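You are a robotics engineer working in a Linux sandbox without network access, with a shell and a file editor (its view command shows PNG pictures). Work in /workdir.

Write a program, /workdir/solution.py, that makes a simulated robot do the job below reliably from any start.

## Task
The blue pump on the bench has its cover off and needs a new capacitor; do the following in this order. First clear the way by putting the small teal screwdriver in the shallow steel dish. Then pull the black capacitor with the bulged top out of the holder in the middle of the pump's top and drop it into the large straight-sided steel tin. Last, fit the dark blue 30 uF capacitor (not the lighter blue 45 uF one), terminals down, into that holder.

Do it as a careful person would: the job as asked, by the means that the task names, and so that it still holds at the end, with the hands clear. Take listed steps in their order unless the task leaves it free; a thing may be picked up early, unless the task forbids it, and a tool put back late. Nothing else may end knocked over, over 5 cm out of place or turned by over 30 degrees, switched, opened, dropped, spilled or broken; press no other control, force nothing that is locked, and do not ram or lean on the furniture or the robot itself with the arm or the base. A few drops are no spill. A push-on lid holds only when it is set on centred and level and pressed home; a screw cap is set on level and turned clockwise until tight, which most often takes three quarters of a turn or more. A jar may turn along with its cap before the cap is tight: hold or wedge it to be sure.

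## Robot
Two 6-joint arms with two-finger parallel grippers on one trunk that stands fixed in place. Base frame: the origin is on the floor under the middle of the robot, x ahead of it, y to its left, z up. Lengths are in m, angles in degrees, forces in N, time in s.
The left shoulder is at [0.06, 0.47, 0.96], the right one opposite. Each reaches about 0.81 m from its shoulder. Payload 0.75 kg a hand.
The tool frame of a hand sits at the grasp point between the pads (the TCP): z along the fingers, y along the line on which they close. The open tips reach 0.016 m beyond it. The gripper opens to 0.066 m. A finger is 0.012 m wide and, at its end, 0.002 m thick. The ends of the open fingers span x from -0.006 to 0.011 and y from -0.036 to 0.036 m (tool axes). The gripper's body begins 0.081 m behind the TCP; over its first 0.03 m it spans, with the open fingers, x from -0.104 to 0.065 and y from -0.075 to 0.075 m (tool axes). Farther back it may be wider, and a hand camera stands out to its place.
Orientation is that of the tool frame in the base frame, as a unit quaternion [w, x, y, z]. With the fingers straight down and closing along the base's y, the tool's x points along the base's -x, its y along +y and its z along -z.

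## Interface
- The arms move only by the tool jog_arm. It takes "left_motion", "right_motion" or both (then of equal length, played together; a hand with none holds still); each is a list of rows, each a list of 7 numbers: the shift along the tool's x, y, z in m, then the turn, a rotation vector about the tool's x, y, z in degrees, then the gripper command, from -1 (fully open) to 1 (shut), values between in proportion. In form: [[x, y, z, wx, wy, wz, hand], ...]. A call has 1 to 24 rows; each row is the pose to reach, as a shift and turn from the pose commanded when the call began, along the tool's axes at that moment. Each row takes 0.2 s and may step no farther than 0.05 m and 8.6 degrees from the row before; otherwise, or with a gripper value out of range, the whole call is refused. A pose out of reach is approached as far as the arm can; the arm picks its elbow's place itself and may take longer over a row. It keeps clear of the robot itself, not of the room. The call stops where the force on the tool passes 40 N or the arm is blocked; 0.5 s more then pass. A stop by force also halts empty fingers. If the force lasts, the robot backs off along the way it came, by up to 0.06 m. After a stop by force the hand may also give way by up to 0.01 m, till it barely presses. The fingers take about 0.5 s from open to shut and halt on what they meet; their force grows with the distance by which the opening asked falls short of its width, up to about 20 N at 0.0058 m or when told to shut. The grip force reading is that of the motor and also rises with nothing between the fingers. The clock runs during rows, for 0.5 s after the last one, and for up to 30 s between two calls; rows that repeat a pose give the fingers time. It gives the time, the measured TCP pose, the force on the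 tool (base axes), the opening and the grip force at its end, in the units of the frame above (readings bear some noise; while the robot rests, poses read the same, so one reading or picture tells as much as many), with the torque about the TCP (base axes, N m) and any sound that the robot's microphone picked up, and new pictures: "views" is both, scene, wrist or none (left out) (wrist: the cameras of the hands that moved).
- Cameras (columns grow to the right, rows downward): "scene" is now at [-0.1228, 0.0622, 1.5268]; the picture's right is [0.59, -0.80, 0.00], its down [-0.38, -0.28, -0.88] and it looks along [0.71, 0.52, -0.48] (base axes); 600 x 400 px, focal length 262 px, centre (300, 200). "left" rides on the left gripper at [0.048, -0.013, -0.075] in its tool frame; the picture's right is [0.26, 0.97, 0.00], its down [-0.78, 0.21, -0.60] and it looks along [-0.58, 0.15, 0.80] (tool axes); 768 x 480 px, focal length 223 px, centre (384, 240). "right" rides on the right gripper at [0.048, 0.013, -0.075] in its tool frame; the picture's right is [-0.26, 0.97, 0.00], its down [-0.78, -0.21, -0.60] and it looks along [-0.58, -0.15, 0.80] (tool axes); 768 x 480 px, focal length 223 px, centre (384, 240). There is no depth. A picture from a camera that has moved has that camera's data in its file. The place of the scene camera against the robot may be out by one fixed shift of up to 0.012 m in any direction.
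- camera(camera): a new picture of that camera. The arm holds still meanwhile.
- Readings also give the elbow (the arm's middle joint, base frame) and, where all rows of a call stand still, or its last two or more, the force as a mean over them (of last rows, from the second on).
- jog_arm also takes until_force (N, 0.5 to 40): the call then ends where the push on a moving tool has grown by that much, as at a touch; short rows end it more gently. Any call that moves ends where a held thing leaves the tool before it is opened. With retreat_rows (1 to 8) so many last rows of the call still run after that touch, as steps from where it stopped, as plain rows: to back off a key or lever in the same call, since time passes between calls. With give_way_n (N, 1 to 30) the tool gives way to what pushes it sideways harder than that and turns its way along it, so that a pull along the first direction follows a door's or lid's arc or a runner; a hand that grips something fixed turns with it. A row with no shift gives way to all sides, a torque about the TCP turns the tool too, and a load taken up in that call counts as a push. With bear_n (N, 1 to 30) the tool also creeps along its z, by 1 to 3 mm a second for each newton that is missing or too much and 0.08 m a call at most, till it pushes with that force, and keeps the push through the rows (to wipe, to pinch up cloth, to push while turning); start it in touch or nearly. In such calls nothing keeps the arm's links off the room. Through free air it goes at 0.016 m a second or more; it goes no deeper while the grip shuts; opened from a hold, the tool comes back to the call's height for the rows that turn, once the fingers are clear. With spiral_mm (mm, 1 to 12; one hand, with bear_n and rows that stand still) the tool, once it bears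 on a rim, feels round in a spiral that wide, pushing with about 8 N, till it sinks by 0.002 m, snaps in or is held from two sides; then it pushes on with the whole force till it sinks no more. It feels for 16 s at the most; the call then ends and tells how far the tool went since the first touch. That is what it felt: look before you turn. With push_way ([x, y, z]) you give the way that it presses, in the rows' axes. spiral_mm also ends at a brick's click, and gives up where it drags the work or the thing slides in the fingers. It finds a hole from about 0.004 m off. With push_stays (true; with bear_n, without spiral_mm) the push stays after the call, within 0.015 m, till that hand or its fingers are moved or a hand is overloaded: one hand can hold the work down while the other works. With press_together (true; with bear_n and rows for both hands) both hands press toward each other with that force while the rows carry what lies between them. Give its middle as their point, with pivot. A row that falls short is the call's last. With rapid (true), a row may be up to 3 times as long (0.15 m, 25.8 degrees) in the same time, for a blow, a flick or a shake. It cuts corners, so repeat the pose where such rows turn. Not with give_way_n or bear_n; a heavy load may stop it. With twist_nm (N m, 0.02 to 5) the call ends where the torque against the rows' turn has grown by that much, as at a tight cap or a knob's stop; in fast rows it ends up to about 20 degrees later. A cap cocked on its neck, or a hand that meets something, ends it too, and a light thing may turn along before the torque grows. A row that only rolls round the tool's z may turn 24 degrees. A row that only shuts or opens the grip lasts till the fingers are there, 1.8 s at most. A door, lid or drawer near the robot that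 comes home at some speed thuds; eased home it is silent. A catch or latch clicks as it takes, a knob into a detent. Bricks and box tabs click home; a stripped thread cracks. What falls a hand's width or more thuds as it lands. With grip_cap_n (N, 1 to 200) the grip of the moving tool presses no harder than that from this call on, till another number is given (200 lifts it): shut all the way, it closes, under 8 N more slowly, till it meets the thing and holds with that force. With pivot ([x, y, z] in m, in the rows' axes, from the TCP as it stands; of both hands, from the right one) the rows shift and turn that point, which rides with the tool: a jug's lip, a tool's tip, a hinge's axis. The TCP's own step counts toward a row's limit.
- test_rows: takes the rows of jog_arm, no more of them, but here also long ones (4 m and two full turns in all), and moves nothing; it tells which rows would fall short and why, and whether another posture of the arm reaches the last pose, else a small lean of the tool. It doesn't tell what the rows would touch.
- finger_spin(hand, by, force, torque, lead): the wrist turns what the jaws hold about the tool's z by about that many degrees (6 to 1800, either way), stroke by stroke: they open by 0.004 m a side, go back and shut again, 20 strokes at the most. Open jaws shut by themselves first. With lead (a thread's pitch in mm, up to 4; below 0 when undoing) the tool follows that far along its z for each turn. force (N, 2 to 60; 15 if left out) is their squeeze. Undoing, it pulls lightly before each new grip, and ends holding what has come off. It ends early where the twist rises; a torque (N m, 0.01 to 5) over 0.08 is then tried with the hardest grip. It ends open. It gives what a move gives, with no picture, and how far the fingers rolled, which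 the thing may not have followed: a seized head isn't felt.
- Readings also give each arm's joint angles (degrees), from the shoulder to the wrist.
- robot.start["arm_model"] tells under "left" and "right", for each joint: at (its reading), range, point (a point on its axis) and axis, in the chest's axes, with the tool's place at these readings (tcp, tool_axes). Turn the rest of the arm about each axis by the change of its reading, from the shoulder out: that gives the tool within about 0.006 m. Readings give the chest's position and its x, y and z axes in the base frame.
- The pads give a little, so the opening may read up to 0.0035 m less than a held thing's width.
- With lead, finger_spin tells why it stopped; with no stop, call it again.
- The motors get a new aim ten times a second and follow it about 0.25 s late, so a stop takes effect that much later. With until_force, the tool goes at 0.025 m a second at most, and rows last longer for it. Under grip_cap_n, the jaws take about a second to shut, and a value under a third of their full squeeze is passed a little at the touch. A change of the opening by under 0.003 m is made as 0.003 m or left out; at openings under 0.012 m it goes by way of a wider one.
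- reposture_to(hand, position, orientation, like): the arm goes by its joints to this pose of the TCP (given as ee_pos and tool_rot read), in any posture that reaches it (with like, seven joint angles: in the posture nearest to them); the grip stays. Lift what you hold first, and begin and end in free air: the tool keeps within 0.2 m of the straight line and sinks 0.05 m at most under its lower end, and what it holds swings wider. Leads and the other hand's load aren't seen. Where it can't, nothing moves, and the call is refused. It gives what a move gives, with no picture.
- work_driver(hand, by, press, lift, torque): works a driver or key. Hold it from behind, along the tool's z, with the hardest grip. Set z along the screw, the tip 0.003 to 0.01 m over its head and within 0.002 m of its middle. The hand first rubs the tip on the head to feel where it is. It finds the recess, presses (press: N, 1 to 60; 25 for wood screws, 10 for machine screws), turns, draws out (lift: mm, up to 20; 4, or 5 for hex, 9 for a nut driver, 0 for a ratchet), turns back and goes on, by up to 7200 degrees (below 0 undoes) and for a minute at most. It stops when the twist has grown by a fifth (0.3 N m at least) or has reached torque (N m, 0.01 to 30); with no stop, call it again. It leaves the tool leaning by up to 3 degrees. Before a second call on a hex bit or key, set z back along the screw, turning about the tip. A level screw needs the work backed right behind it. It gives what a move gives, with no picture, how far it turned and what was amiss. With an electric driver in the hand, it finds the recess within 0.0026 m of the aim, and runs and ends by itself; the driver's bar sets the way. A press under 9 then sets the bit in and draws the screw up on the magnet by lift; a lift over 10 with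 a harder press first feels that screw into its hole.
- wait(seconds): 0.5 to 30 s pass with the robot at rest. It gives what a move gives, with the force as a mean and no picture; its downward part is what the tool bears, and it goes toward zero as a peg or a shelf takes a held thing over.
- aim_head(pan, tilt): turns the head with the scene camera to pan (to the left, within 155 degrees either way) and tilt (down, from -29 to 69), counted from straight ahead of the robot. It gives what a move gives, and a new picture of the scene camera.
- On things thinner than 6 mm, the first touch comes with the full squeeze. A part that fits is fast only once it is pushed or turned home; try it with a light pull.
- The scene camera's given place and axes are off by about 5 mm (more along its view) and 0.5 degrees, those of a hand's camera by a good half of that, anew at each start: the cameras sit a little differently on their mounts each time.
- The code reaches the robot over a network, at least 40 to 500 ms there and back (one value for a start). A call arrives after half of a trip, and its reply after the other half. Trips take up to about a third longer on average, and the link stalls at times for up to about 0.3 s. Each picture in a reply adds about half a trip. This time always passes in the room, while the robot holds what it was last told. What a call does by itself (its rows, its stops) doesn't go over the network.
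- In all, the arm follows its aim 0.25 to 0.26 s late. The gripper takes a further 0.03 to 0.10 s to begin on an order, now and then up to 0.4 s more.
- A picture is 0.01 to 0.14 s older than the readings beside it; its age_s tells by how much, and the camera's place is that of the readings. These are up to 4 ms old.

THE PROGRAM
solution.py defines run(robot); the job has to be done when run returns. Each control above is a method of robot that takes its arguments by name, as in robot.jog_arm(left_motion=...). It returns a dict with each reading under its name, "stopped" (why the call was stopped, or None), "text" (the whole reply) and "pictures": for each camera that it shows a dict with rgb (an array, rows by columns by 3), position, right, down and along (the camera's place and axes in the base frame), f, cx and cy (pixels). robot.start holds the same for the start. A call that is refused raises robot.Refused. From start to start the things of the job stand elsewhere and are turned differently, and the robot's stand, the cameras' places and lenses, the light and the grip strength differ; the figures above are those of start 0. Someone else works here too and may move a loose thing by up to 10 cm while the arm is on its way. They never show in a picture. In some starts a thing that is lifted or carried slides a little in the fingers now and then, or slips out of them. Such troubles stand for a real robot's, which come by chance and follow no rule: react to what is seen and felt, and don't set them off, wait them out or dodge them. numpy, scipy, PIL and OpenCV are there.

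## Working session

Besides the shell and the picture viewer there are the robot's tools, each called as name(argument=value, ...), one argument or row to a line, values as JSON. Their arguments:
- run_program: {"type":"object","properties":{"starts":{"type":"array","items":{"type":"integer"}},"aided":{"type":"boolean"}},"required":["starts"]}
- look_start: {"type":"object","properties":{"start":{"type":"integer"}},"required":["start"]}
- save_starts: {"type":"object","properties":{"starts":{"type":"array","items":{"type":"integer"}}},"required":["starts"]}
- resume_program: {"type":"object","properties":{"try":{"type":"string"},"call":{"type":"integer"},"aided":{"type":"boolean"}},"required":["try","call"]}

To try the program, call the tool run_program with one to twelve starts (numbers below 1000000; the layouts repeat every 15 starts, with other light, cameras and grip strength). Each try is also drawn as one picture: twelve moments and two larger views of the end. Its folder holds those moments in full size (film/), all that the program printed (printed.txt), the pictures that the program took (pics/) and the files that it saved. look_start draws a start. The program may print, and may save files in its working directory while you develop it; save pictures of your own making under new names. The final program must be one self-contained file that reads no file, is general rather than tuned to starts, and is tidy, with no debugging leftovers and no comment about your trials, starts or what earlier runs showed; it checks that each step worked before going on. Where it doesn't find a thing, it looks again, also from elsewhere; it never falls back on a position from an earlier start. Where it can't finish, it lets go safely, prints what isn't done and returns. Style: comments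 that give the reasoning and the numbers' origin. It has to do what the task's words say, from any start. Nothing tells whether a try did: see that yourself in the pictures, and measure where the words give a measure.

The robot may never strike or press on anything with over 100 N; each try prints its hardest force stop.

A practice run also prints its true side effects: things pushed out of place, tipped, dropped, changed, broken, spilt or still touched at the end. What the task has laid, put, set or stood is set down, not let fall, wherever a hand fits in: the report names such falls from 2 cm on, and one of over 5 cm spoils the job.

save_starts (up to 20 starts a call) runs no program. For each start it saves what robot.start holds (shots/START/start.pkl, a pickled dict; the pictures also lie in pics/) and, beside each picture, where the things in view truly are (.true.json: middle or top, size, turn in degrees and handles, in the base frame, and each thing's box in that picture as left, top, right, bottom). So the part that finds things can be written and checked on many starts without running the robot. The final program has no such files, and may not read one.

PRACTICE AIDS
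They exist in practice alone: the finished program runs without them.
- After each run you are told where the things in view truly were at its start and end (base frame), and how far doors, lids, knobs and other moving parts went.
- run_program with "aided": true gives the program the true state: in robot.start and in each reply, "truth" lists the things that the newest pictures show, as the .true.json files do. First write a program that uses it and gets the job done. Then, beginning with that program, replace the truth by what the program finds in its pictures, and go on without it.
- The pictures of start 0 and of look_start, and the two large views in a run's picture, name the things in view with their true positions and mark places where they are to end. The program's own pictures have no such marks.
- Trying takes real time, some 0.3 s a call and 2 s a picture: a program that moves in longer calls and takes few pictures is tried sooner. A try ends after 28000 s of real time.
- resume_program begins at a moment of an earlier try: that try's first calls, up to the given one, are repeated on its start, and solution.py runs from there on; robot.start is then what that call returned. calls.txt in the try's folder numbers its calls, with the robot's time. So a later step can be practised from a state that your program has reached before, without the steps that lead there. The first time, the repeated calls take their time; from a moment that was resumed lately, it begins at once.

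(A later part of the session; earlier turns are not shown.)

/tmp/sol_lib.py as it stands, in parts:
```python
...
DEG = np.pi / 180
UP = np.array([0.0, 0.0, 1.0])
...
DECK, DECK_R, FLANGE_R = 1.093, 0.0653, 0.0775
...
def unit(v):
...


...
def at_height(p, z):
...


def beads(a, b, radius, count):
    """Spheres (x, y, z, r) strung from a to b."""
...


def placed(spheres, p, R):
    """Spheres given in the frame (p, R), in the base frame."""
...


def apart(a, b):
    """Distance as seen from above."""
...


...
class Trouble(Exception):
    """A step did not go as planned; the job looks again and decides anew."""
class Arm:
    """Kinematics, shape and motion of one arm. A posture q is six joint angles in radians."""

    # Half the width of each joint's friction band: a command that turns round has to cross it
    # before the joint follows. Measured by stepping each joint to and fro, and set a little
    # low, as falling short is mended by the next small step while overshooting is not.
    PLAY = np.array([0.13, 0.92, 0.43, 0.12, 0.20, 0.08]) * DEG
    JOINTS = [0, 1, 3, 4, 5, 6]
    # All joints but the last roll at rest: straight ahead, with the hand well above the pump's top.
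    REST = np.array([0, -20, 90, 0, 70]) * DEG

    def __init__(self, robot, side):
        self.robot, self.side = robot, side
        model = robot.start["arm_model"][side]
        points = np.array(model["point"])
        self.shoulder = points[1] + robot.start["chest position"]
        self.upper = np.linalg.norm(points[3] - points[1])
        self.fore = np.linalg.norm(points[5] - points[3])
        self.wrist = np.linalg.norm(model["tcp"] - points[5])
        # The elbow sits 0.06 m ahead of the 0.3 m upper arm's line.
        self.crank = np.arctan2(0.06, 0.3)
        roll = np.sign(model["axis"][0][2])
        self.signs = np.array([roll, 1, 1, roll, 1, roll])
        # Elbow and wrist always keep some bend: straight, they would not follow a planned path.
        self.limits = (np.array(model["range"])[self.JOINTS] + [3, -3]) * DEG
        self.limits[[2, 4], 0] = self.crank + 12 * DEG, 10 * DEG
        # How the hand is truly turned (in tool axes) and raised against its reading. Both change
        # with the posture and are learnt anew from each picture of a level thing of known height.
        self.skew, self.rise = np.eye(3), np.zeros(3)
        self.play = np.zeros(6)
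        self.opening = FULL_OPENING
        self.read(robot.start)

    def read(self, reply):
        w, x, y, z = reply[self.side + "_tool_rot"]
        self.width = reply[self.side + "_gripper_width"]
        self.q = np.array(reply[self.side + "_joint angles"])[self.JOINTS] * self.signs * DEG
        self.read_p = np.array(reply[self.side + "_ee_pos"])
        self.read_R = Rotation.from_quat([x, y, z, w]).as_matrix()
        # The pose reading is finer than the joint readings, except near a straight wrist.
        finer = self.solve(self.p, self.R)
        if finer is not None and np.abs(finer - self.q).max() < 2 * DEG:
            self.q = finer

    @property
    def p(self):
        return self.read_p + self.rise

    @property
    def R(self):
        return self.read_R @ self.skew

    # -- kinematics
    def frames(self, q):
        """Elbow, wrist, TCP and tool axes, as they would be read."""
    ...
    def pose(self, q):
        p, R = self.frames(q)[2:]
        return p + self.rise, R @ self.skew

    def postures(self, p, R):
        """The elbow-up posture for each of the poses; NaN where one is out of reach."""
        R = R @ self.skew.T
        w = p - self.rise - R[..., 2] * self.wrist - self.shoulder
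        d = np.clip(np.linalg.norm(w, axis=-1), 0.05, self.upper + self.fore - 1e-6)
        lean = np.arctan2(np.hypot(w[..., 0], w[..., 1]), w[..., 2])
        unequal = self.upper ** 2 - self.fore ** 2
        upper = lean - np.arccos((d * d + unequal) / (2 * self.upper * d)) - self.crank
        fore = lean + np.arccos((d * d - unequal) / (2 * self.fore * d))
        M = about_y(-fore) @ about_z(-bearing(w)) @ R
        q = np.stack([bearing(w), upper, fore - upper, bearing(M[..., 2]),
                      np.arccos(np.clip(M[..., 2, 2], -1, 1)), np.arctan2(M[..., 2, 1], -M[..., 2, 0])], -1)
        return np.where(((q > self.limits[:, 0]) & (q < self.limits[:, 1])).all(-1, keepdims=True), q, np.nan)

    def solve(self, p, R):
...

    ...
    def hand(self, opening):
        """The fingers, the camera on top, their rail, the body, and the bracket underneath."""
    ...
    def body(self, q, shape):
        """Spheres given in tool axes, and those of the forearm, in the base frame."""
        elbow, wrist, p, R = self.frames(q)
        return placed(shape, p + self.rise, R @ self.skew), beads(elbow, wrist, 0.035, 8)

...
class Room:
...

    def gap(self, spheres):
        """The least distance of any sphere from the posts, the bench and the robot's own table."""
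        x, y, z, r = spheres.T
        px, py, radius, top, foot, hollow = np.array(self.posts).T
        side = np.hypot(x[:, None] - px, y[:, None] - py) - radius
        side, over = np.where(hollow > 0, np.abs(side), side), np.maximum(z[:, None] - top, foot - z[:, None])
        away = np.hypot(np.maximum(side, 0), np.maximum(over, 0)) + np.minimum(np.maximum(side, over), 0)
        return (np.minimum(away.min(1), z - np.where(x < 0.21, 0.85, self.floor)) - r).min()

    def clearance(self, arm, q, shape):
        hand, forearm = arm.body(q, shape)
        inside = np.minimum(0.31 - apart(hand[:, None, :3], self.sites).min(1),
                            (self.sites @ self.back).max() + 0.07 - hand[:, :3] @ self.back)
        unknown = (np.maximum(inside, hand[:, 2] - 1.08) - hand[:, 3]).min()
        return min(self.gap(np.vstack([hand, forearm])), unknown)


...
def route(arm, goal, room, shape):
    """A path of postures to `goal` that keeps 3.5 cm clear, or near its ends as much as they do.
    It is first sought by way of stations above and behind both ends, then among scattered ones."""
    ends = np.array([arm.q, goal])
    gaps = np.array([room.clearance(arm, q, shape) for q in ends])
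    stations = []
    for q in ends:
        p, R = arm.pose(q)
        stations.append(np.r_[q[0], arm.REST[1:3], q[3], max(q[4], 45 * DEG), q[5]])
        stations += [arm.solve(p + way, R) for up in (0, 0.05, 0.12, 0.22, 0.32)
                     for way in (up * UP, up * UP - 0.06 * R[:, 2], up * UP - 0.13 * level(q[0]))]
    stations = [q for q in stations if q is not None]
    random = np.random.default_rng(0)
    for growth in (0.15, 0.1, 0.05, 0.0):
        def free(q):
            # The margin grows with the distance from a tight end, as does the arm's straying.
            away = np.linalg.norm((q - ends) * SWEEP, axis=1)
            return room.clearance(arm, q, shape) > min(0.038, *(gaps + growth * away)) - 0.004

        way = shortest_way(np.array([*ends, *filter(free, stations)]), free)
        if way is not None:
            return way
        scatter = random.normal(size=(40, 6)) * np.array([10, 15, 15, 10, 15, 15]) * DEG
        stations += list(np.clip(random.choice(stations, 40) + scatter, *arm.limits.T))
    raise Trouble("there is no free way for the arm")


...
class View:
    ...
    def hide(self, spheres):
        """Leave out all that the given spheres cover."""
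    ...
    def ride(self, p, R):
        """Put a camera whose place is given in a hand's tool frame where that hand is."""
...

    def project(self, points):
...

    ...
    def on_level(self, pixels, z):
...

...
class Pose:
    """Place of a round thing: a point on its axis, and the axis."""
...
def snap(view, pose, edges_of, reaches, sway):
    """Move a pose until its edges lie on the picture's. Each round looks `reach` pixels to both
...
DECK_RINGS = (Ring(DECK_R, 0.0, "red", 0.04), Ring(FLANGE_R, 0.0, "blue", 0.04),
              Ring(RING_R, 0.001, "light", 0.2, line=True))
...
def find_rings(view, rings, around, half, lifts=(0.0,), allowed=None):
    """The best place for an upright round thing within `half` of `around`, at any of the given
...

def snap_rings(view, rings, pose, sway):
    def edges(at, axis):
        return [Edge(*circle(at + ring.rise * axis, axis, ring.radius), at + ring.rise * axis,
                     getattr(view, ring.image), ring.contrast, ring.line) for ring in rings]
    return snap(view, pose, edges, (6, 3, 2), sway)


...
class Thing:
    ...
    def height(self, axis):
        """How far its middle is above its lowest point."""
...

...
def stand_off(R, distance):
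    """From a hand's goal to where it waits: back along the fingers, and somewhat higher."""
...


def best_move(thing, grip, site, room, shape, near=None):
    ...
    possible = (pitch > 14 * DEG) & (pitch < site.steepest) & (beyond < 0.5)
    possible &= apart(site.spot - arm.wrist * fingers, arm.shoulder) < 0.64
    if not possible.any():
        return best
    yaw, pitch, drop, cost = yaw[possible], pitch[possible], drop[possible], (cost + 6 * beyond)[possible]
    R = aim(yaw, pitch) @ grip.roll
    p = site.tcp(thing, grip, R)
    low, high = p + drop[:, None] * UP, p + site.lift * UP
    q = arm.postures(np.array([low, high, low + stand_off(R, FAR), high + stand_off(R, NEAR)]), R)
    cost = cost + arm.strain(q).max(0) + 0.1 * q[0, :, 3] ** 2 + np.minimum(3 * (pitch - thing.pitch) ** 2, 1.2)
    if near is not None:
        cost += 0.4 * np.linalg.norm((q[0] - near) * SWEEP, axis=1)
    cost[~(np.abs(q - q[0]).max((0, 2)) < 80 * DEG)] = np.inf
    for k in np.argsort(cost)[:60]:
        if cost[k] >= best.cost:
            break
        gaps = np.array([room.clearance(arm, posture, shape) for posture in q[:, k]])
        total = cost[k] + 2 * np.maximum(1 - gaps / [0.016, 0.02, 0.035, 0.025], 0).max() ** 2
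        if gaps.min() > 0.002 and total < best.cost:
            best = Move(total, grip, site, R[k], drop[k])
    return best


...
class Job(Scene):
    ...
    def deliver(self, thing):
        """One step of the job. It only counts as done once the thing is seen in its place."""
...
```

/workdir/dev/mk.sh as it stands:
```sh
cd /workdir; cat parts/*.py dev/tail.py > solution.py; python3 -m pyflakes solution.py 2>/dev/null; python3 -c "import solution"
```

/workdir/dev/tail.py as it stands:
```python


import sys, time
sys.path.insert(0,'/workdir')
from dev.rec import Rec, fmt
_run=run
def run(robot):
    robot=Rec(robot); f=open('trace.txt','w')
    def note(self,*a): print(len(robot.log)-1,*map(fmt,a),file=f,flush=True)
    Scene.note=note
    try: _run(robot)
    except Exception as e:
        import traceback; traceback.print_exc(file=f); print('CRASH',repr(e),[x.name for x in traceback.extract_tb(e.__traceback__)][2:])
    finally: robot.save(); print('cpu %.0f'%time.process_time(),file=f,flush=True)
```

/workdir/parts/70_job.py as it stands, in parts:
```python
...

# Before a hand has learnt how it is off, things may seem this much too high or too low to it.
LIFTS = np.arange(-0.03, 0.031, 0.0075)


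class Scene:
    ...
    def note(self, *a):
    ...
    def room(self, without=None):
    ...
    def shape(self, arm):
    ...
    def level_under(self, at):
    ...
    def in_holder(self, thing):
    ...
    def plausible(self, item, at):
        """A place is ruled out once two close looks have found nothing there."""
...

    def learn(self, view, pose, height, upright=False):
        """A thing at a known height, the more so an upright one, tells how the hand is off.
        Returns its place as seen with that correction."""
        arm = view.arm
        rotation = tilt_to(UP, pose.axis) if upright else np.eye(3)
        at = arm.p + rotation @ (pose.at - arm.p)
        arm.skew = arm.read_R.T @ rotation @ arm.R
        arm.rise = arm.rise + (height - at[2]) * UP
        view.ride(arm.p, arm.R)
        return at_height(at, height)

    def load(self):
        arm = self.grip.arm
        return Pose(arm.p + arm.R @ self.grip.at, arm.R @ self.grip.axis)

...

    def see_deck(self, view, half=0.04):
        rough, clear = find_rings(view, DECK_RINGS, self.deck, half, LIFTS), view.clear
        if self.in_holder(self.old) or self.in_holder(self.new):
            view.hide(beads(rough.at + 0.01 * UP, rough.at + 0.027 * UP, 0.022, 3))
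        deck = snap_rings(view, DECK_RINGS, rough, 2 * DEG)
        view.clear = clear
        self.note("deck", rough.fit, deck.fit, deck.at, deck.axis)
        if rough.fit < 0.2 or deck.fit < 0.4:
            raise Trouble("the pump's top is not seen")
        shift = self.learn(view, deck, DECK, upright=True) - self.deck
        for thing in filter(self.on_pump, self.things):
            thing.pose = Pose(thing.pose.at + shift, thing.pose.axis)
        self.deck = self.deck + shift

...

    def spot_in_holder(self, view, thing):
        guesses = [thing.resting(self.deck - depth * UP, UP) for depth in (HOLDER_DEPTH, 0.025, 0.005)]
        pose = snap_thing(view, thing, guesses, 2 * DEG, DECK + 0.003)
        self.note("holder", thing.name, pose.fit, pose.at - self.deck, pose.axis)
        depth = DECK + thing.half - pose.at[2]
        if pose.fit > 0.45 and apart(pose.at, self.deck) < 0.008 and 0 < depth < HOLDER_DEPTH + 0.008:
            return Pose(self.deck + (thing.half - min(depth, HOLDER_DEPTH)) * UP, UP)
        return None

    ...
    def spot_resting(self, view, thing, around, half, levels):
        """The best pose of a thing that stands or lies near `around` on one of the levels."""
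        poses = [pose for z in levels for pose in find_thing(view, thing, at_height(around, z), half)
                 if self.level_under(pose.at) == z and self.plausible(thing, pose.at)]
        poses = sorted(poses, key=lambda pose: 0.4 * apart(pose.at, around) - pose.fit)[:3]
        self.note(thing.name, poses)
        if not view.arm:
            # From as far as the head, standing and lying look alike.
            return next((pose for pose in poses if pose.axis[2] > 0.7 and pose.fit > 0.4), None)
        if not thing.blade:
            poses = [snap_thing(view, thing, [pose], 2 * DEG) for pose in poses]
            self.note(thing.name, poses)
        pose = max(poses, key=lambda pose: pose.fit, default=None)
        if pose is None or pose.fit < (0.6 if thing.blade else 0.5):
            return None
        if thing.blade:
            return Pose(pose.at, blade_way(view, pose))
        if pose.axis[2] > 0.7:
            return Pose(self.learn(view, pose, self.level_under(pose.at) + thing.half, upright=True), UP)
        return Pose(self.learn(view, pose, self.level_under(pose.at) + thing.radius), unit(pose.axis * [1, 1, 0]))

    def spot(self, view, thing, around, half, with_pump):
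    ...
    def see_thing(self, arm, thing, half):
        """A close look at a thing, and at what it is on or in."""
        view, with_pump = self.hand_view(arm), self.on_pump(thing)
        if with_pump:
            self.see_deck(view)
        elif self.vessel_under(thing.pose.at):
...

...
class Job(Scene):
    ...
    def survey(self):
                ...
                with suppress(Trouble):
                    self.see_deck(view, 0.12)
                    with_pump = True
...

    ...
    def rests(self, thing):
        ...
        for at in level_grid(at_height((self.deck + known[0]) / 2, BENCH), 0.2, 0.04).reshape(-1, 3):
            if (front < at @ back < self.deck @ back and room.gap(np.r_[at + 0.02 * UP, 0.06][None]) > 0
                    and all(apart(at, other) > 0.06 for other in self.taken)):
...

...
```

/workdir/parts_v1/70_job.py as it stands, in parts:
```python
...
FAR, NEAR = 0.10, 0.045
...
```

```bash
cd /workdir && cp -r parts parts_v2 && python3 - <<'E'
from dev.ed import sub
sub('20','''        # How the hand is truly turned (in tool axes) and raised against its reading. Both change
        # with the posture and are learnt anew from each picture of a level thing of known height.
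        self.skew, self.rise = np.eye(3), np.zeros(3)
        self.play = np.zeros(6)
''','''        # The state of the calibration, and how unsure it is: the joints' offsets, the pump's place.
        self.offsets, self.landmark = np.zeros(6), np.zeros(2)
        self.doubt = np.diag(np.r_[self.OFFSETS, 1, 1] ** 2)
        self.play = np.zeros(6)
''')
sub('20','''    JOINTS = [0, 1, 3, 4, 5, 6]
''','''    # How far each joint may truly stand from its reading, as fitted to pictures from many postures.
    OFFSETS = np.array([0.5, 0.5, 1.0, 3.0, 1.5, 2.5]) * DEG
    JOINTS = [0, 1, 3, 4, 5, 6]
''')
sub('20','''        finer = self.solve(self.p, self.R)
        if finer is not None and np.abs(finer - self.q).max() < 2 * DEG:
            self.q = finer

    @property
    def p(self):
        return self.read_p + self.rise

    @property
    def R(self):
        return self.read_R @ self.skew
''','''        finer = self.postures(self.read_p, self.read_R) + self.offsets
        if np.abs(finer - self.q).max() < 2 * DEG:
            self.q = finer
        self.p, self.R = self.pose(self.q)

    def calibrate(self, at, axis, height, noise):
        """A step of a Kalman filter for the joints' offsets. An upright thing at a known height
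        was seen `at` a place and with an `axis` in tool axes. `noise` is how far its place may be
        from the pump's, and how unsure its height and its tilt are."""
        def miss(state):
            p, R = self.frames(self.q + state[:6])[2:]
            return np.r_[p + R @ at - [*state[6:], height], (R @ axis)[:2]]

        state = np.r_[self.offsets, self.landmark]
        slopes = np.array([miss(state + step) - miss(state) for step in 1e-5 * np.eye(8)]).T / 1e-5
        # Play and sag change the offsets a little all the time. Seen 3 cm off, the pump has moved.
        moved = noise[0] < 0.03 < np.linalg.norm(miss(state)[:2])
        self.doubt += np.diag(np.r_[0.07 * self.OFFSETS, moved, moved] ** 2)
        spread = slopes @ self.doubt @ slopes.T + np.diag(np.repeat(noise, (2, 1, 2)) ** 2)
        gain = self.doubt @ slopes.T @ np.linalg.inv(spread)
        self.offsets, self.landmark = np.split(state - gain @ miss(state), [6])
        self.doubt -= gain @ slopes @ self.doubt
        self.p, self.R = self.pose(self.q)
''')
sub('20','''        p, R = self.frames(q)[2:]
        return p + self.rise, R @ self.skew
''','''        """TCP and tool axes, as they truly are."""
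        return self.frames(q + self.offsets)[2:]
''')
sub('20','''        R = R @ self.skew.T
        w = p - self.rise - R[..., 2] * self.wrist - self.shoulder
''','''        w = p - R[..., 2] * self.wrist - self.shoulder
''')
sub('20','''np.arctan2(M[..., 2, 1], -M[..., 2, 0])], -1)
''','''np.arctan2(M[..., 2, 1], -M[..., 2, 0])], -1)
        q -= self.offsets
''')
sub('20','''        elbow, wrist, p, R = self.frames(q)
        return placed(shape, p + self.rise, R @ self.skew), beads''','''        elbow, wrist, p, R = self.frames(q + self.offsets)
        return placed(shape, p, R), beads''')
sub('50','''    return snap(view, pose, edges, (6, 3, 2), sway)
''','''    return max((snap(view, pose, edges, (8, 6, 4, 3, 2), sway) for pose in guesses), key=lambda pose: pose.fit)
''')
sub('50','def snap_rings(view, rings, pose, sway):\n','def snap_rings(view, rings, guesses, sway):\n    """The best fit of a round thing from any of the guesses."""\n')
sub('70','''# Before a hand has learnt how it is off, things may seem this much too high or too low to it.
LIFTS = np.arange(-0.03, 0.031, 0.0075)
''','''# To a hand that is 6 degrees off, things may seem this much too high or too low.
LIFTS = np.arange(-0.03, 0.031, 0.0075).reshape(3, 3)
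''')
s=open('parts/70_job.py').read()
a=s.index('    def learn('); b=s.index('    def load(')
s=s[:a]+'''    def learn(self, view, pose, height, noise):
        """A thing at a known height tells how the hand is off. Returns its place as seen with
        that correction."""
        arm, pixel = view.arm, view.project(pose.at)
        arm.calibrate((pose.at - arm.p) @ arm.R, pose.axis @ arm.R, height, noise)
        view.ride(arm.p, arm.R)
        return view.on_level(pixel, height)

'''+s[b:]
a=s.index('    def see_deck('); b=s.index('    def spot_in_holder(')
s=s[:a]+'''    def see_deck(self, view):
        """Where a load hides the far half of the rings, their tilt is better known than seen."""
        sway, tilt_noise = (0.5 * DEG, 3 * DEG) if self.held and self.held.radius > 0.01 else (2 * DEG, 0.5 * DEG)
        for half in (0.03, 0.13):
            guesses = [find_rings(view, DECK_RINGS, self.deck, half, lifts) for lifts in LIFTS]
            deck, clear = snap_rings(view, DECK_RINGS, [Pose(self.deck, UP), *guesses], sway), view.clear
            if self.in_holder(self.old) or self.in_holder(self.new):
                view.hide(beads(deck.at + 0.01 * UP, deck.at + 0.027 * UP, 0.022, 3))
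            deck, view.clear = snap_rings(view, DECK_RINGS, [deck], sway), clear
            self.note("deck", deck.fit, deck.at, deck.axis, view.arm.offsets / DEG)
            if deck.fit > 0.55:
                break
        else:
            raise Trouble("the pump's top is not seen")
        shift = self.learn(view, deck, DECK, (0.002, 0.0002, tilt_noise)) - self.deck
        for thing in filter(self.on_pump, self.things):
            thing.pose = Pose(thing.pose.at + shift, thing.pose.axis)
        self.deck = self.deck + shift

    def vote_vessel(self, view, vessel, rings, around, half, lifts):
        others = [v.at for v in self.vessels if v is not vessel and v.at is not None] + [self.deck]
        return find_rings(view, rings, at_height(around, vessel.top), half, lifts,
                          lambda at: self.plausible(vessel, at) & np.all([apart(at, o) > 0.11 for o in others], 0))

    def see_vessel(self, view, vessel):
        """It may have been moved by 0.1 m."""
        rough = self.vote_vessel(view, vessel, vessel.rings, vessel.at, 0.13, LIFTS.ravel()[1:-1])
        fine = snap_rings(view, vessel.rings, [rough], 1 * DEG)
        self.note(vessel.name, rough.fit, fine.fit, fine.at)
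        if rough.fit < 0.2 or fine.fit < 0.45:
            vessel.doubts.append(vessel.at)
            vessel.at = None
            raise Trouble(f"the {vessel.name} is not where it was")
        vessel.at = self.learn(view, fine, vessel.top, (9, 0.004, 4 * DEG))

'''+s[b:]
open('parts/70_job.py','w').write(s)
sub('70','''            return Pose(self.learn(view, pose, self.level_under(pose.at) + thing.half, upright=True), UP)
        return Pose(self.learn(view, pose, self.level_under(pose.at) + thing.radius), unit(pose.axis * [1, 1, 0]))
''','''            return Pose(self.learn(view, pose, self.level_under(pose.at) + thing.half, (9, 0.002, 1.5 * DEG)), UP)
        at = self.learn(view, pose, self.level_under(pose.at) + thing.radius, (9, 0.002, 9))
        return Pose(at, unit(pose.axis * [1, 1, 0]))
''')
sub('70','self.see_deck(view, 0.12)','self.see_deck(view)')
# margins
sub('30','''    def gap(self, spheres):
        """The least distance of any sphere from the posts, the bench and the robot's own table."""''','''    def gaps(self, spheres):
        """The distance of each sphere from the posts, the bench and the robot's own table."""''')
sub('30','''        return (np.minimum(away.min(1), z - np.where(x < 0.21, 0.85, self.floor)) - r).min()

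    def clearance(self, arm, q, shape):
''','''        return np.minimum(away.min(1), z - np.where(x < 0.21, 0.85, self.floor)) - r

    def clearances(self, arm, q, shape):
        """The same for the spheres of a hand, also from the part of the bench that is not known."""
''')
sub('30','''        unknown = (np.maximum(inside, hand[:, 2] - 1.08) - hand[:, 3]).min()
        return min(self.gap(np.vstack([hand, forearm])), unknown)
''','''        unknown = np.maximum(inside, hand[:, 2] - 1.08) - hand[:, 3]
        return np.minimum(np.minimum(self.gaps(hand), unknown), self.gaps(forearm).min())
''')
sub('30','gaps = np.array([room.clearance(arm, q, shape) for q in ends])','gaps = np.array([room.clearances(arm, q, shape).min() for q in ends])')
sub('30','return room.clearance(arm, q, shape) > min(','return room.clearances(arm, q, shape).min() > min(')
sub('60','''    q = arm.postures(np.array([low, high, low + stand_off(R, FAR), high + stand_off(R, NEAR)]), R)
''','''    near_by, far_off = stand_off(R, NEAR), stand_off(R, FAR)
    q = arm.postures(np.array([low, high, low + near_by, high + near_by, low + far_off]), R)
''')
sub('60','''    for k in np.argsort(cost)[:60]:
''','''    # The hand is known best near its tips, where it is measured against the work.
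    wanted = np.minimum(0.012 + 0.2 * np.linalg.norm(shape[:, :3], axis=1), 0.04) + np.array([[0, 0, 0.005, 0.01, 0.01]]).T
    for k in np.argsort(cost)[:60]:
''')
sub('60','''        gaps = np.array([room.clearance(arm, posture, shape) for posture in q[:, k]])
        total = cost[k] + 2 * np.maximum(1 - gaps / [0.016, 0.02, 0.035, 0.025], 0).max() ** 2
''','''        gaps = np.array([room.clearances(arm, posture, shape) for posture in q[:, k]])
        total = cost[k] + 3 * np.maximum(1 - gaps / wanted, 0).max() ** 2
''')
sub('70','room.gap(np.r_[at + 0.02 * UP, 0.06][None]) > 0','room.gaps(np.r_[at + 0.02 * UP, 0.06][None]) > 0')
E
cat dev/sim.py
```

```text
"""Kinematic stand-in: perfect arms, vision replaced by the truth. Tests planning on all layouts."""
import json,time,copy,sys
from dev.lib import *
import sol_lib
def truth(k): return {t['name']:t for t in json.load(open(f'/workdir/shots/{k}/pics/000_scene.true.json'))['things']}
class Sim:
    class Refused(Exception): pass
    def __init__(s,k): s.start=pickle.load(open(f'/workdir/shots/{k}/start.pkl','rb')); s.rows=0; s.gap=1
def setq(arm,q): arm.q=np.array(q); arm.read_p,arm.read_R=arm.frames(q)[2:]
def setup(k,seed=None):
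    r=Sim(k); job=Job(r); T=truth(k); rng=np.random.default_rng(seed)
    def send(arm,goals,**o):
        r.rows+=len(goals); setq(arm,goals[-1]); arm.width=arm.opening if arm.opening else 2*job.cur.radius-.0015
    Arm.send=send
    if 'bulged capacitor' in T: job.deck=at_height(T['bulged capacitor']['centre'],DECK); job.yaw=np.array((T['bulged capacitor']['yaw']-130)*DEG)
    else: job.deck=np.array([.389,.841,DECK]); job.yaw=np.array(45*DEG)
    job.dish.at=at_height(T['nut dish']['centre'],DISH_TOP); job.tin.at=at_height(T['scrap tin']['centre'],TIN_TOP)
    job.old.pose=job.old.resting(job.deck-HOLDER_DEPTH*UP,UP); job.new.pose=job.new.resting(at_height(T[CAP]['centre'],BENCH),UP)
    job.driver.pose=Pose(job.deck+about_z(job.yaw)@[-.0235,-.049,.0068],-level(job.yaw))
    return job,r
def play(job,r):
    out=[]; t0=time.process_time()
    def see_thing(arm,thing,half):
        z=job.level_under(thing.pose.at); ax=thing.pose.axis
        if z==DECK and not thing.blade: thing.pose=thing.resting(job.deck-HOLDER_DEPTH*UP,UP)
        else: thing.pose=thing.resting(at_height(thing.pose.at,z),UP if ax[2]>.7 else unit(ax*[1,1,0]+1e-9))
    job.see_thing=see_thing
    for n in ('see_site','hand_view'): setattr(job,n,lambda *a:None)
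    job.insert=lambda thing,yaw: job.arm.slide(job.arm.p-.059*UP)
    plan=job.plan; plans=[]
    def pl(thing,*a):
        o=plan(thing,*a)
        if not job.held: plans.append(o)
        return o
    job.plan=pl
    fetch=job.fetch
    def fe(thing):
        fetch(thing); take,put=plans[-1]
        d=lambda R:'%d/%d'%(bearing(R[:,2])/DEG,np.arcsin(-R[2,2])/DEG*(1 if R[2,0]>0 else -1))
        out.append('%s %s %s>%s %.1f+%.1f%s'%(thing.name[:3],take.grip.arm.side[0],d(take.R),d(put.R),take.cost,put.cost,' d%d'%(put.drop*1e3) if put.site.final else ' via %s'%put.site.spot[:2]))
    job.fetch=fe
    def rec(thing): raise KeyError
    job.recover=rec
    try:
        job.head_view=lambda *a:None; g=job.lookouts(); next(g); next(g)
        for t in job.things: job.cur=t; job.deliver(t)
        for a in job.arms: job.park(a)
    except (Trouble,KeyError) as e: out.append('!!! '+str(e))
    return ' | '.join(out)+' rows %d cpu %.0f'%(r.rows,time.process_time()-t0)
if __name__=='__main__':
  for k in map(int,sys.argv[1:]) if sys.argv[1:] else range(15):
    print(k,play(*setup(k)),flush=True)
```

```bash
cd /workdir && python3 - <<'E'
s=open('dev/sim.py').read()
s=s.replace("arm.read_p,arm.read_R=arm.frames(q)[2:]","arm.read_p,arm.read_R=arm.p,arm.R=arm.frames(q)[2:]")
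s=s.replace("        r.rows+=len(goals);","""        if job.deck is not None and getattr(job,'cur',None):
            sh=arm.hand(arm.width); sh=sh[sh[:,2]<-.06]; room=job.room()
            for q in goals:
                g=room.clearances(arm,q,sh)
                if g.min()<r.gap: r.gap=g.min(); r.part=sh[g.argmin(),:3]
        r.rows+=len(goals);""")
s=s.replace("job.cur=t; job.deliver(t)","job.cur=t; r.gap=1; job.deliver(t); out[-1]+=' g%d%s'%(r.gap*1e3,np.round(r.part*100).astype(int) if r.gap<.025 else '')")
open('dev/sim.py','w').write(s)
E
python3 -m dev.sim
```

```text
0 scr l 60/49>102/59 1.7+0.3 d0 g35 | bul l 72/44>-84/44 0.6+0.8 d30 g38 | 30  l 102/35>72/35 0.7+0.2 d0 g26 rows 291 cpu 11
1 scr r 14/33>-42/53 2.5+1.1 d0 g23[ 0 -3 -7] | bul r 59/20>-66/35 2.4+1.0 d30 g9[ -2  -2 -10] | 30  r -18/40>48/40 0.8+0.7 via [0.37 0.13] | 30  l 42/35>-59/35 0.7+0.3 d0 g26 rows 517 cpu 33
2 scr l 4/46>-24/56 1.5+0.4 d0 g31 | bul l -24/31>-78/31 0.6+1.4 d50 g22[ 0 -4 -7] | 30  r 72/35>29/35 0.8+0.2 via [0.37 0.12] | 30  l 36/35>-59/35 0.7+0.3 d0 g20[  1   6 -10] rows 480 cpu 15
3 scr r 14/33>138/53 2.5+1.1 d0 g23[ 0 -3 -7] | bul r 59/20>-59/35 2.4+1.1 d30 g9[ -2  -2 -10] | 30  r -12/44>29/44 0.9+0.4 via [0.36 0.1 ] | 30  l 36/35>-59/35 0.7+0.3 d0 g24[ -8   0 -12] rows 509 cpu 48
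4 scr l 4/49>29/59 1.1+0.3 d0 g33 | bul l 24/35>-42/35 0.7+1.1 d30 g27 | 30  l 29/35>-59/35 1.2+0.3 d0 g19[ -8   0 -12] rows 289 cpu 6
5 scr l 60/49>108/59 1.7+0.3 d0 g35 | bul l 72/44>90/44 0.6+0.8 d30 g38 | 30  l 0/44>72/44 1.4+0.3 d0 g23[ -8   0 -12] rows 327 cpu 12
6 scr l 4/46>-18/56 1.4+0.4 d0 g31 | bul l -12/40>-72/40 0.6+0.9 d30 g30 | 30  l 12/31>-59/31 2.7+0.4 d0 g8[ -8   0 -12] rows 294 cpu 5
7 scr l 49/58>96/67 0.7+0.4 d0 g37 | bul l 96/44>-78/44 0.7+0.8 d30 g34 | 30  l 78/40>18/40 0.8+0.2 d0 g24[ -8   0 -12] rows 295 cpu 11
8 scr l 60/53>78/63 1.6+0.4 d0 g37 | bul l 72/40>-90/40 0.6+0.8 d30 g33 | 30  l 84/35>72/35 0.7+0.2 d0 g26 rows 288 cpu 10
9 scr l 4/53>36/63 0.8+0.3 d0 g35 | bul l -6/44>-36/44 0.6+0.7 d30 g35 | 30  l -18/44>-59/44 0.9+0.3 d0 g23[ -8   0 -12] rows 237 cpu 6
10 scr l 49/53>60/63 1.0+0.4 d0 g35 | bul l 59/44>59/44 0.6+0.8 d30 g35 | 30  l 36/44>18/44 1.1+0.3 d0 g22[ -8   0 -12] rows 311 cpu 6
11 scr l 49/58>90/67 0.7+0.4 d0 g37 | bul l 96/44>72/44 0.7+0.8 d30 g34 | 30  l 96/40>18/40 0.8+0.2 d0 g31 rows 282 cpu 10
12 scr l 4/46>-36/56 1.5+0.4 d0 g31 | bul l -48/35>-72/21 0.6+3.4 d50 g26 | 30  l -6/44>-59/44 1.1+0.4 d0 g22[ -2  -6 -10] rows 345 cpu 21
13 scr l 55/49>90/59 1.1+0.3 d0 g34 | bul l 66/44>-72/44 0.6+0.8 d30 g36 | 30  l 0/48>66/48 1.1+0.5 d0 g32 rows 269 cpu 8
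14 scr r 14/38>-47/48 2.4+0.7 d0 g27 | bul r 29/20>-66/35 2.4+1.1 d30 g9[ -2   2 -10] | 30  r -48/44>48/44 0.9+0.7 via [0.43 0.09] | 30  l 36/27>-29/27 0.9+1.1 d0 g17[ 0 -3 -7] rows 432 cpu 22
```

```bash
cd /workdir && sh dev/mk.sh && python3 -m pyflakes solution.py 2>/dev/null | head
```

```text
(no output)
```

run_program(
  starts=[7,1,2,6],
)

```text
start 7: the program ran to its end; ended at 179 s after 145 calls; force stops 0; side effects: none; picture: runs/017_start7/film.png
truly, at the start (base frame, m): small screwdriver middle [0.392, 0.705, 1.1], turned -135.0 degrees; nut dish middle [0.428, 0.541, 0.801], turned 135.0 degrees; bulged capacitor middle [0.389, 0.771, 1.094], turned 175.0 degrees; scrap tin middle [0.604, 0.417, 0.825], turned -47.0 degrees; new dark blue thirty microfarad capacitor middle [0.576, 0.675, 0.822], turned -158.0 degrees; blue submersible pump middle [0.363, 0.8, 0.947], turned 135.0 degrees
truly, at the end (base frame, m): small screwdriver middle [0.423, 0.539, 0.801], turned -79.0 degrees; nut dish middle [0.428, 0.541, 0.801], turned 135.0 degrees; bulged capacitor middle [0.6, 0.438, 0.832], turned -1.0 degrees; scrap tin middle [0.604, 0.417, 0.825], turned -47.0 degrees; new dark blue thirty microfarad capacitor middle [0.387, 0.77, 1.091], turned -127.0 degrees; blue submersible pump middle [0.363, 0.8, 0.947], turned 135.0 degrees
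truly, parts that move: vice jaw slides from 0 (shut) to 80 (open) mm: 0 at the start, 0 to 0 on the way, 0 at the end; vice screw bar turns from 0 (shut) to 200 (open) degrees: -0 at the start, -0 to -0 on the way, -0 at the end; inner race of the new bearing turns from 0 (shut) to 360 (open) degrees: -0 at the start, -0 to -0 on the way, -0 at the end; blue pump impeller turns from 0 (shut) to 360 (open) degrees: 0 at the start, 0 to 0 on the way, 0 at the end
All three steps are done.

start 1: the program ran to its end; ended at 247 s after 141 calls; force stops 0; side effects: none; picture: runs/017_start1/film.png
truly, at the start (base frame, m): small screwdriver middle [0.475, 0.021, 1.1], turned 180.0 degrees; nut dish middle [0.379, -0.133, 0.801], turned 3.0 degrees; bulged capacitor middle [0.52, 0.07, 1.094], turned 130.0 degrees; scrap tin middle [0.406, -0.333, 0.825], turned -50.0 degrees; new dark blue thirty microfarad capacitor middle [0.556, -0.172, 0.822], turned 130.0 degrees; vice jaw middle [0.42, -0.705, 0.85], slid to 0.0 (shut 0.0, open 0.08); blue pump cord middle [0.569, 0.25, 0.897]
truly, at the end (base frame, m): small screwdriver middle [0.383, -0.132, 0.801], turned 136.0 degrees; nut dish middle [0.379, -0.133, 0.801], turned 3.0 degrees; bulged capacitor middle [0.401, -0.323, 0.829], turned 4.0 degrees; scrap tin middle [0.406, -0.333, 0.825], turned -50.0 degrees; new dark blue thirty microfarad capacitor middle [0.52, 0.07, 1.091], turned 88.0 degrees; blue pump plug middle [0.456, 0.45, 0.95], turned 90.0 degrees; oil jug middle [0.502, 0.55, 0.838], turned 90.0 degrees; blue pump cord middle [0.569, 0.25, 0.897]; vice jaw middle [0.42, -0.705, 0.85], slid to 0.0 (shut 0.0, open 0.08)
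truly, parts that move: vice jaw slides from 0 (shut) to 80 (open) mm: 0 at the start, 0 to 0 on the way, 0 at the end; blue pump impeller turns from 0 (shut) to 360 (open) degrees: 0 at the start, 0 to 0 on the way, 0 at the end; orange breaker lever turns from -32 (shut) to 32 (open) degrees: -32 at the start, -32 to -32 on the way, -32 at the end; inner race of the new bearing turns from 0 (shut) to 360 (open) degrees: -0 at the start, -0 to -0 on the way, -0 at the end
Trying again, as the bulged capacitor is not where it was.
Trying again, as the pump's top is not seen.
All three steps are done.

start 2: the program ran to its end; ended at 247 s after 132 calls; force stops 0; side effects: none; picture: runs/017_start2/film.png
truly, at the start (base frame, m): small screwdriver middle [0.475, 0.121, 1.1], turned 180.0 degrees; nut dish middle [0.385, -0.02, 0.801], turned 90.0 degrees; bulged capacitor middle [0.52, 0.17, 1.094], turned 130.0 degrees; scrap tin middle [0.388, -0.198, 0.825], turned 20.0 degrees; new dark blue thirty microfarad capacitor middle [0.566, -0.114, 0.822], turned 161.0 degrees; vice jaw middle [0.42, -0.605, 0.85], slid to 0.0 (shut 0.0, open 0.08); blue pump cord middle [0.569, 0.35, 0.897]; vice screw bar middle [0.42, -0.68, 0.826], turned to -0.0 degrees (shut 0.0, open 200.0); blue submersible pump middle [0.522, 0.209, 0.947], turned 90.0 degrees
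truly, at the end (base frame, m): small screwdriver middle [0.386, -0.022, 0.801], turned 180.0 degrees; nut dish middle [0.385, -0.02, 0.801], turned 90.0 degrees; bulged capacitor middle [0.39, -0.198, 0.829], turned 105.0 degrees; scrap tin middle [0.388, -0.198, 0.825], turned 20.0 degrees; new dark blue thirty microfarad capacitor middle [0.519, 0.168, 1.091], turned 37.0 degrees; blue pump capacitor holder top [0.52, 0.17, 1.049], turned 90.0 degrees; blue pump plug middle [0.456, 0.55, 0.95], turned 90.0 degrees; blue pump cord middle [0.569, 0.35, 0.897]; vice jaw middle [0.42, -0.605, 0.85], slid to 0.0 (shut 0.0, open 0.08); blue submersible pump middle [0.522, 0.209, 0.947], turned 90.0 degrees; oil jug middle [0.502, 0.65, 0.838], turned 90.0 degrees; vice screw bar middle [0.42, -0.68, 0.826], turned to -0.0 degrees (shut 0.0, open 200.0)
truly, parts that move: vice jaw slides from 0 (shut) to 80 (open) mm: 0 at the start, 0 to 0 on the way, 0 at the end; vice screw bar turns from 0 (shut) to 200 (open) degrees: -0 at the start, -0 to -0 on the way, -0 at the end; blue pump impeller turns from 0 (shut) to 360 (open) degrees: 0 at the start, 0 to 0 on the way, 0 at the end; inner race of the new bearing turns from 0 (shut) to 360 (open) degrees: -0 at the start, -0 to -0 on the way, -0 at the end
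All three steps are done.

start 6: the program ran to its end; ended at 145 s after 96 calls; force stops 0; side effects: none; picture: runs/017_start6/film.png
truly, at the start (base frame, m): small screwdriver middle [0.525, 0.171, 1.1], turned 180.0 degrees; nut dish middle [0.459, 0.029, 0.801], turned -93.0 degrees; bulged capacitor middle [0.57, 0.22, 1.094], turned 130.0 degrees; scrap tin middle [0.419, -0.146, 0.825], turned 70.0 degrees; new dark blue thirty microfarad capacitor middle [0.608, 0.075, 0.822], turned -82.0 degrees; vice jaw middle [0.47, -0.555, 0.85], slid to 0.0 (shut 0.0, open 0.08); vice screw bar middle [0.47, -0.63, 0.826], turned to -0.0 degrees (shut 0.0, open 200.0); blue pump cord middle [0.619, 0.4, 0.897]; blue submersible pump middle [0.572, 0.259, 0.947], turned 90.0 degrees
truly, at the end (base frame, m): small screwdriver middle [0.459, 0.026, 0.801], turned 154.0 degrees; nut dish middle [0.459, 0.029, 0.801], turned -93.0 degrees; bulged capacitor middle [0.418, -0.146, 0.829], turned 90.0 degrees; scrap tin middle [0.419, -0.146, 0.825], turned 70.0 degrees; new dark blue thirty microfarad capacitor middle [0.569, 0.218, 1.091], turned -142.0 degrees; blue pump capacitor holder top [0.57, 0.22, 1.049], turned 90.0 degrees; vice jaw middle [0.47, -0.555, 0.85], slid to 0.0 (shut 0.0, open 0.08); blue pump cord middle [0.619, 0.4, 0.897]; blue submersible pump middle [0.572, 0.259, 0.947], turned 90.0 degrees; vice screw bar middle [0.47, -0.63, 0.826], turned to -0.0 degrees (shut 0.0, open 200.0)
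truly, parts that move: vice jaw slides from 0 (shut) to 80 (open) mm: 0 at the start, 0 to 0 on the way, 0 at the end; vice screw bar turns from 0 (shut) to 200 (open) degrees: -0 at the start, -0 to -0 on the way, -0 at the end; blue pump impeller turns from 0 (shut) to 360 (open) degrees: 0 at the start, 0 to 0 on the way, 0 at the end
All three steps are done.
```

```bash
cd /workdir && cat > dev/tr.sh <<'E'
#!/bin/sh
# short trace: tr.sh run [first] [last]
awk -v a=${2:-0} -v b=${3:-9999} '$1+0>=a && $1+0<=b' runs/$1/trace.txt | sed -E 's/([0-9]\.[0-9]{3})[0-9]/\1/g; s/0\.([0-9]{3})/.\1/g; s/30 uF capacitor/new/; s/bulged capacitor/old/; s/screwdriver/drv/' | cut -c1-${W:-150}
E
chmod +x dev/tr.sh; dev/tr.sh 017_start1 | grep -v ' load ' ; echo; dev/tr.sh 017_start7 60 | grep -E 'foot|plan|slid|cpu'
```

```text
1 pump (0.76 [.490 .090 1.093] [.000 .000 1.000])
2 survey dish (0.66 [.387 -.138 .812] [.000 .000 1.000])
2 survey tin (0.66 [.398 -.327 .880] [.000 .000 1.000])
2 new ((0.88 [.584 -.178 .800] [-.965 .258 .000]) (0.83 [.558 -.171 .822] [.000 .000 1.000]) (0.51 [.705 -.149 .800] [-.965 .258 .000]))
5 deck 0.72 [.518 .068 1.089] [.003 .009 1.000] [.000 .000 .000 .000 .000 .000]
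5 in vessel drv 0.00
5 drv ((0.86 [.493 .021 1.099] [1.000 .000 .000]) (0.58 [.744 -.202 .786] [.819 .573 .000]) (0.23 [.548 -.001 1.099] [-.965 .258 .000]))
5 plan 3.86 2.76 1.10 right 124.00 True [.387 -.138 .792] 0.00 -42.00
9 deck 0.77 [.523 .067 1.102] [-.032 -.000 .999] [.000 .000 .000 .000 .000 .000]
9 drv ((0.84 [.491 .021 1.099] [1.000 .000 .000]) (0.11 [.438 .116 1.099] [.573 .819 .000]))
9 plan 3.56 2.45 1.11 right 124.00 True [.387 -.138 .792] 0.00 -42.00
13 deck 0.83 [.515 .070 1.093] [.003 .003 1.000] [-.000 .031 .163 1.732 .471 -.253]
13 drv ((0.87 [.491 .023 1.099] [1.000 .000 .000]))
15 deck 0.81 [.515 .072 1.093] [.002 -.000 1.000] [-.005 .126 .289 1.641 .111 -.105]
15 drv ((0.88 [.491 .024 1.099] [1.000 .000 .000]))
21 slid 0.00
21 plan 1.28 0.00 1.28 right 124.00 True [.387 -.138 .792] 0.00 -42.00
24 dish 0.45 0.79 [.379 -.132 .827]
24 plan 1.19 0.00 1.19 right 124.00 True [.378 -.130 .792] 0.00 -42.00
26 dish 0.43 0.71 [.377 -.130 .825]
32 dish 0.65 0.70 [.376 -.127 .826]
32 in vessel drv 2.02
32 plan 3.58 2.52 1.06 right 20.00 True [.398 -.327 .785] 0.03 -66.00
38 deck 0.74 [.515 .076 1.092] [.001 -.003 1.000] [-0.0 0.2 0.3 2.5 -1.1 -1.3]
38 holder old 0.63 [.004 .007 -.004] [-.000 .001 1.000]
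38 old ((0.36 [.465 .136 1.133] [.000 .000 1.000]) (0.30 [.481 .010 1.133] [.000 .000 1.000]) (0.24 [.489 .033 1.113] [-.939 .342 .000]))
38 old ((0.31 [.460 .125 1.149] [.038 .000 .999]) (0.17 [.478 .014 1.132] [-.013 .018 .999]) (0.16 [.485 .022 1.129] [-.937 .349 .001]))
38 trouble the old is not where it was
42 deck 0.68 [.519 .070 1.092] [-.011 .000 .999] [-.002 -.157 -.420 .211 .500 .618]
42 holder old 0.94 [.000 -.000 -.004] [.002 .003 1.000]
42 plan 3.78 2.70 1.09 right 20.00 True [.398 -.327 .785] 0.03 -66.00
45 deck 0.75 [.515 .076 1.093] [.002 -.003 1.000] [0.0 0.3 -0.1 2.7 -0.7 -1.4]
45 holder old 0.61 [.002 .005 -.006] [.003 -.007 1.000]
45 plan 3.68 2.61 1.07 right 20.00 True [.398 -.327 .785] 0.03 -66.00
47 deck 0.82 [.514 .076 1.093] [.002 -.001 1.000] [0.0 0.4 -0.2 2.6 -0.6 -1.5]
47 holder old 0.50 [.001 .002 -.002] [-.002 .000 1.000]
49 deck 0.84 [.514 .076 1.093] [.005 .003 1.000] [0.0 0.4 -0.2 2.6 -0.6 -1.5]
49 holder old 0.48 [.000 .000 -.000] [.007 .006 1.000]
54 slid 1.97
55 plan 1.50 0.00 1.50 right 20.07 True [.398 -.327 .785] 0.03 -60.11
60 tin 0.39 0.90 [.405 -.324 .867]
60 plan 1.09 0.00 1.09 right 21.78 True [.405 -.323 .785] 0.03 -66.40
62 tin 0.56 1.00 [.406 -.324 .869]
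67 tin 0.82 1.00 [.406 -.324 .869]
67 in vessel old 0.56
67 plan 4.89 0.92 0.62 right 40.00 False [.365 .135 .780] 0.00 48.00
69 new ((0.92 [.553 -.162 .822] [.000 .000 1.000]) (0.71 [.573 -.162 .800] [1.000 .000 .000]))
69 new ((0.90 [.555 -.162 .818] [-.026 .001 .999]) (0.53 [.593 -.163 .755] [.998 .047 -.006]))
69 plan 4.85 0.87 0.62 right 40.00 False [.365 .135 .780] 0.00 48.00
71 new ((0.95 [.554 -.162 .822] [.000 .000 1.000]) (0.68 [.576 -.163 .800] [1.000 .000 .000]))
71 new ((0.88 [.556 -.162 .819] [-.018 .008 .999]) (0.49 [.588 -.165 .766] [.999 .023 -.002]))
73 new ((0.96 [.554 -.162 .822] [.000 .000 1.000]) (0.62 [.577 -.160 .800] [.996 .087 .000]))
73 new ((1.00 [.556 -.162 .820] [-.005 .003 1.000]) (0.12 [.579 -.158 .801] [.994 .108 -.003]))
79 slid 1.07
79 plan 4.66 0.00 0.72 right 40.53 False [.365 .135 .780] 0.00 48.72
93 new ((0.95 [.371 .144 .822] [.000 .000 1.000]) (0.75 [.383 .162 .800] [.573 .819 .000]))
93 new ((0.90 [.372 .146 .819] [-.028 -.032 .999]) (0.64 [.394 .179 .759] [.557 .830 -.010]))
93 plan 1.20 0.97 0.23 left 36.00 True [.514 .077 1.049] 0.00 -60.00
99 new ((0.94 [.374 .138 .822] [.000 .000 1.000]) (0.76 [.393 .150 .800] [.866 .500 .000]))
99 new ((1.00 [.376 .139 .819] [-.033 -.029 .999]) (0.58 [.408 .158 .767] [.863 .505 -.009]))
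99 plan 0.93 0.70 0.23 left 36.00 True [.514 .077 1.049] 0.00 -60.00
101 new ((0.97 [.376 .138 .822] [.000 .000 1.000]) (0.72 [.397 .152 .800] [.866 .500 .000]))
101 new ((0.98 [.376 .139 .821] [-.024 -.019 .999]) (0.42 [.405 .154 .778] [.857 .514 -.004]))
103 new ((0.98 [.376 .138 .822] [.000 .000 1.000]) (0.65 [.399 .149 .800] [.906 .422 .000]))
103 new ((0.94 [.376 .138 .822] [-.005 -.005 1.000]) (0.28 [.402 .150 .783] [.899 .437 -.000]))
108 slid 0.36
108 plan 0.35 0.00 0.35 left 36.00 True [.514 .077 1.049] 0.00 -24.69
112 deck 0.52 [.517 .073 1.095] [.000 -.000 1.000] [.001 -.508 -.456 -.206 1.204 .799]
112 deck 0.51 [.556 .008 1.031] [-.001 -.000 1.000] [.001 -.508 -.456 -.206 1.204 .799]
112 trouble the pump's top is not seen
112 plan 0.38 0.00 0.38 left 35.61 True [.514 .077 1.049] 0.00 -60.66
117 deck 0.57 [.515 .070 1.099] [.000 -.000 1.000] [.001 -.508 -.456 -.206 1.204 .799]
117 plan 0.32 0.00 0.32 left 35.77 True [.518 .074 1.049] 0.00 -60.53
119 deck 0.81 [.518 .074 1.093] [-.001 -.001 1.000] [.007 -.321 -.114 .931 .984 .118]
121 deck 0.84 [.518 .074 1.093] [-.001 -.002 1.000] [.008 -.323 -.111 .938 .981 .124]
121 foot [0.7 -1.3 14.9] [-0.1 0.1 57.3]
124 deck 0.81 [.519 .074 1.093] [.001 -.001 1.000] [.010 -.283 -.082 1.043 1.023 .130]
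124 foot [-0.2 0.2 8.0] [0.5 -0.2 57.3]
125 deck 0.82 [.518 .074 1.092] [.000 -.002 1.000] [.008 -.277 -.059 1.063 1.030 .128]
125 foot [-0.4 0.3 9.4] [0.4 -0.0 57.3]
127 deck 0.81 [.519 .074 1.092] [.000 -.001 1.000] [.008 -.290 -.104 1.000 .999 .129]
127 foot [0.4 1.0 6.5] [-0.4 -0.2 57.3]
129 deck 0.81 [.519 .074 1.093] [.001 -.001 1.000] [.010 -.296 -.136 .961 .987 .134]
129 foot [-0.1 -0.3 3.6] [-0.1 0.2 57.3]
131 deck 0.70 [.519 .074 1.092] [.001 -.002 1.000] [.011 -.291 -.105 1.010 .999 .131]
131 foot [-0.6 0.9 -5.2] [0.8 -1.2 57.3]
133 deck 0.64 [.519 .074 1.093] [.001 -.004 1.000] [.014 -.306 -.145 .962 .990 .133]
133 foot [-0.5 1.7 -13.2] [1.1 -2.1 57.2]
135 deck 0.76 [.519 .072 1.092] [.001 -.003 1.000] [.017 -.312 -.135 .982 .984 .130]
135 foot [-3.4 0.2 -49.1] [2.3 -0.3 57.3]
140 deck 0.71 [.517 .074 1.091] [-.007 -.005 1.000] [.031 -.345 -.084 .991 .925 .106]
140 holder new 1.00 [.000 .000 -.004] [-.004 -.001 1.000]
cpu 57

63 plan 1.00 0.77 0.24 left 36.00 True [.377 .782 1.049] 0.00 72.00
73 slid 1.44
73 plan 0.39 0.00 0.39 left 36.98 True [.377 .782 1.049] 0.00 107.86
77 plan 0.33 0.00 0.33 left 36.92 True [.376 .780 1.049] 0.00 108.42
83 foot [0.0 -0.7 17.0] [0.5 0.4 57.3]
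86 foot [0.1 -1.1 8.4] [0.1 -0.3 57.3]
87 foot [0.2 -1.3 8.4] [0.3 -0.4 57.3]
89 foot [0.7 0.0 4.6] [-0.8 -0.3 57.3]
91 foot [1.234 1.813 -1.485] [-2.0 -2.1 57.2]
93 foot [1.4 1.4 -5.4] [-1.0 -0.8 57.3]
95 foot [1.3 1.5 -5.5] [-1.1 -0.8 57.3]
97 foot [1.6 1.7 -5.4] [-1.6 -0.9 57.3]
100 foot [-3.0 1.9 13.9] [2.5 0.2 57.2]
102 foot [0.8 0.5 10.6] [0.2 -0.2 57.3]
103 foot [0.9 0.3 10.7] [0.1 -0.2 57.3]
105 foot [0.7 0.4 7.8] [-0.3 -0.1 57.3]
107 foot [0.3 1.1 4.8] [-1.3 0.0 57.3]
109 foot [-0.6 0.8 4.1] [-0.5 0.4 57.3]
111 foot [.430 .950 -.093] [-0.2 0.0 57.3]
113 foot [1.3 2.3 -6.1] [-0.9 -0.7 57.3]
115 foot [1.5 2.6 -5.9] [-1.6 -0.7 57.3]
117 foot [1.6 2.4 -6.2] [-1.0 -0.8 57.3]
120 foot [-1.1 0.4 13.0] [0.9 0.8 57.3]
123 foot [-1.4 0.1 9.7] [0.2 -0.6 57.3]
124 foot [-1.0 -0.4 9.6] [-0.1 -0.2 57.3]
126 foot [-0.7 -0.9 7.7] [0.2 -0.3 57.3]
128 foot [-0.6 -1.2 4.1] [0.3 -0.3 57.3]
130 foot [-0.6 -1.9 5.2] [0.7 -0.1 57.3]
132 foot [0.5 -0.8 4.6] [0.2 0.0 57.3]
134 foot [0.3 -0.9 -5.2] [-0.6 0.1 57.3]
136 foot [1.0 0.4 -8.7] [-1.0 -0.3 57.3]
138 foot [-0.5 -1.7 -15.2] [1.0 -0.4 57.3]
140 foot [-1.3 -2.6 -47.2] [1.6 0.2 57.3]
```

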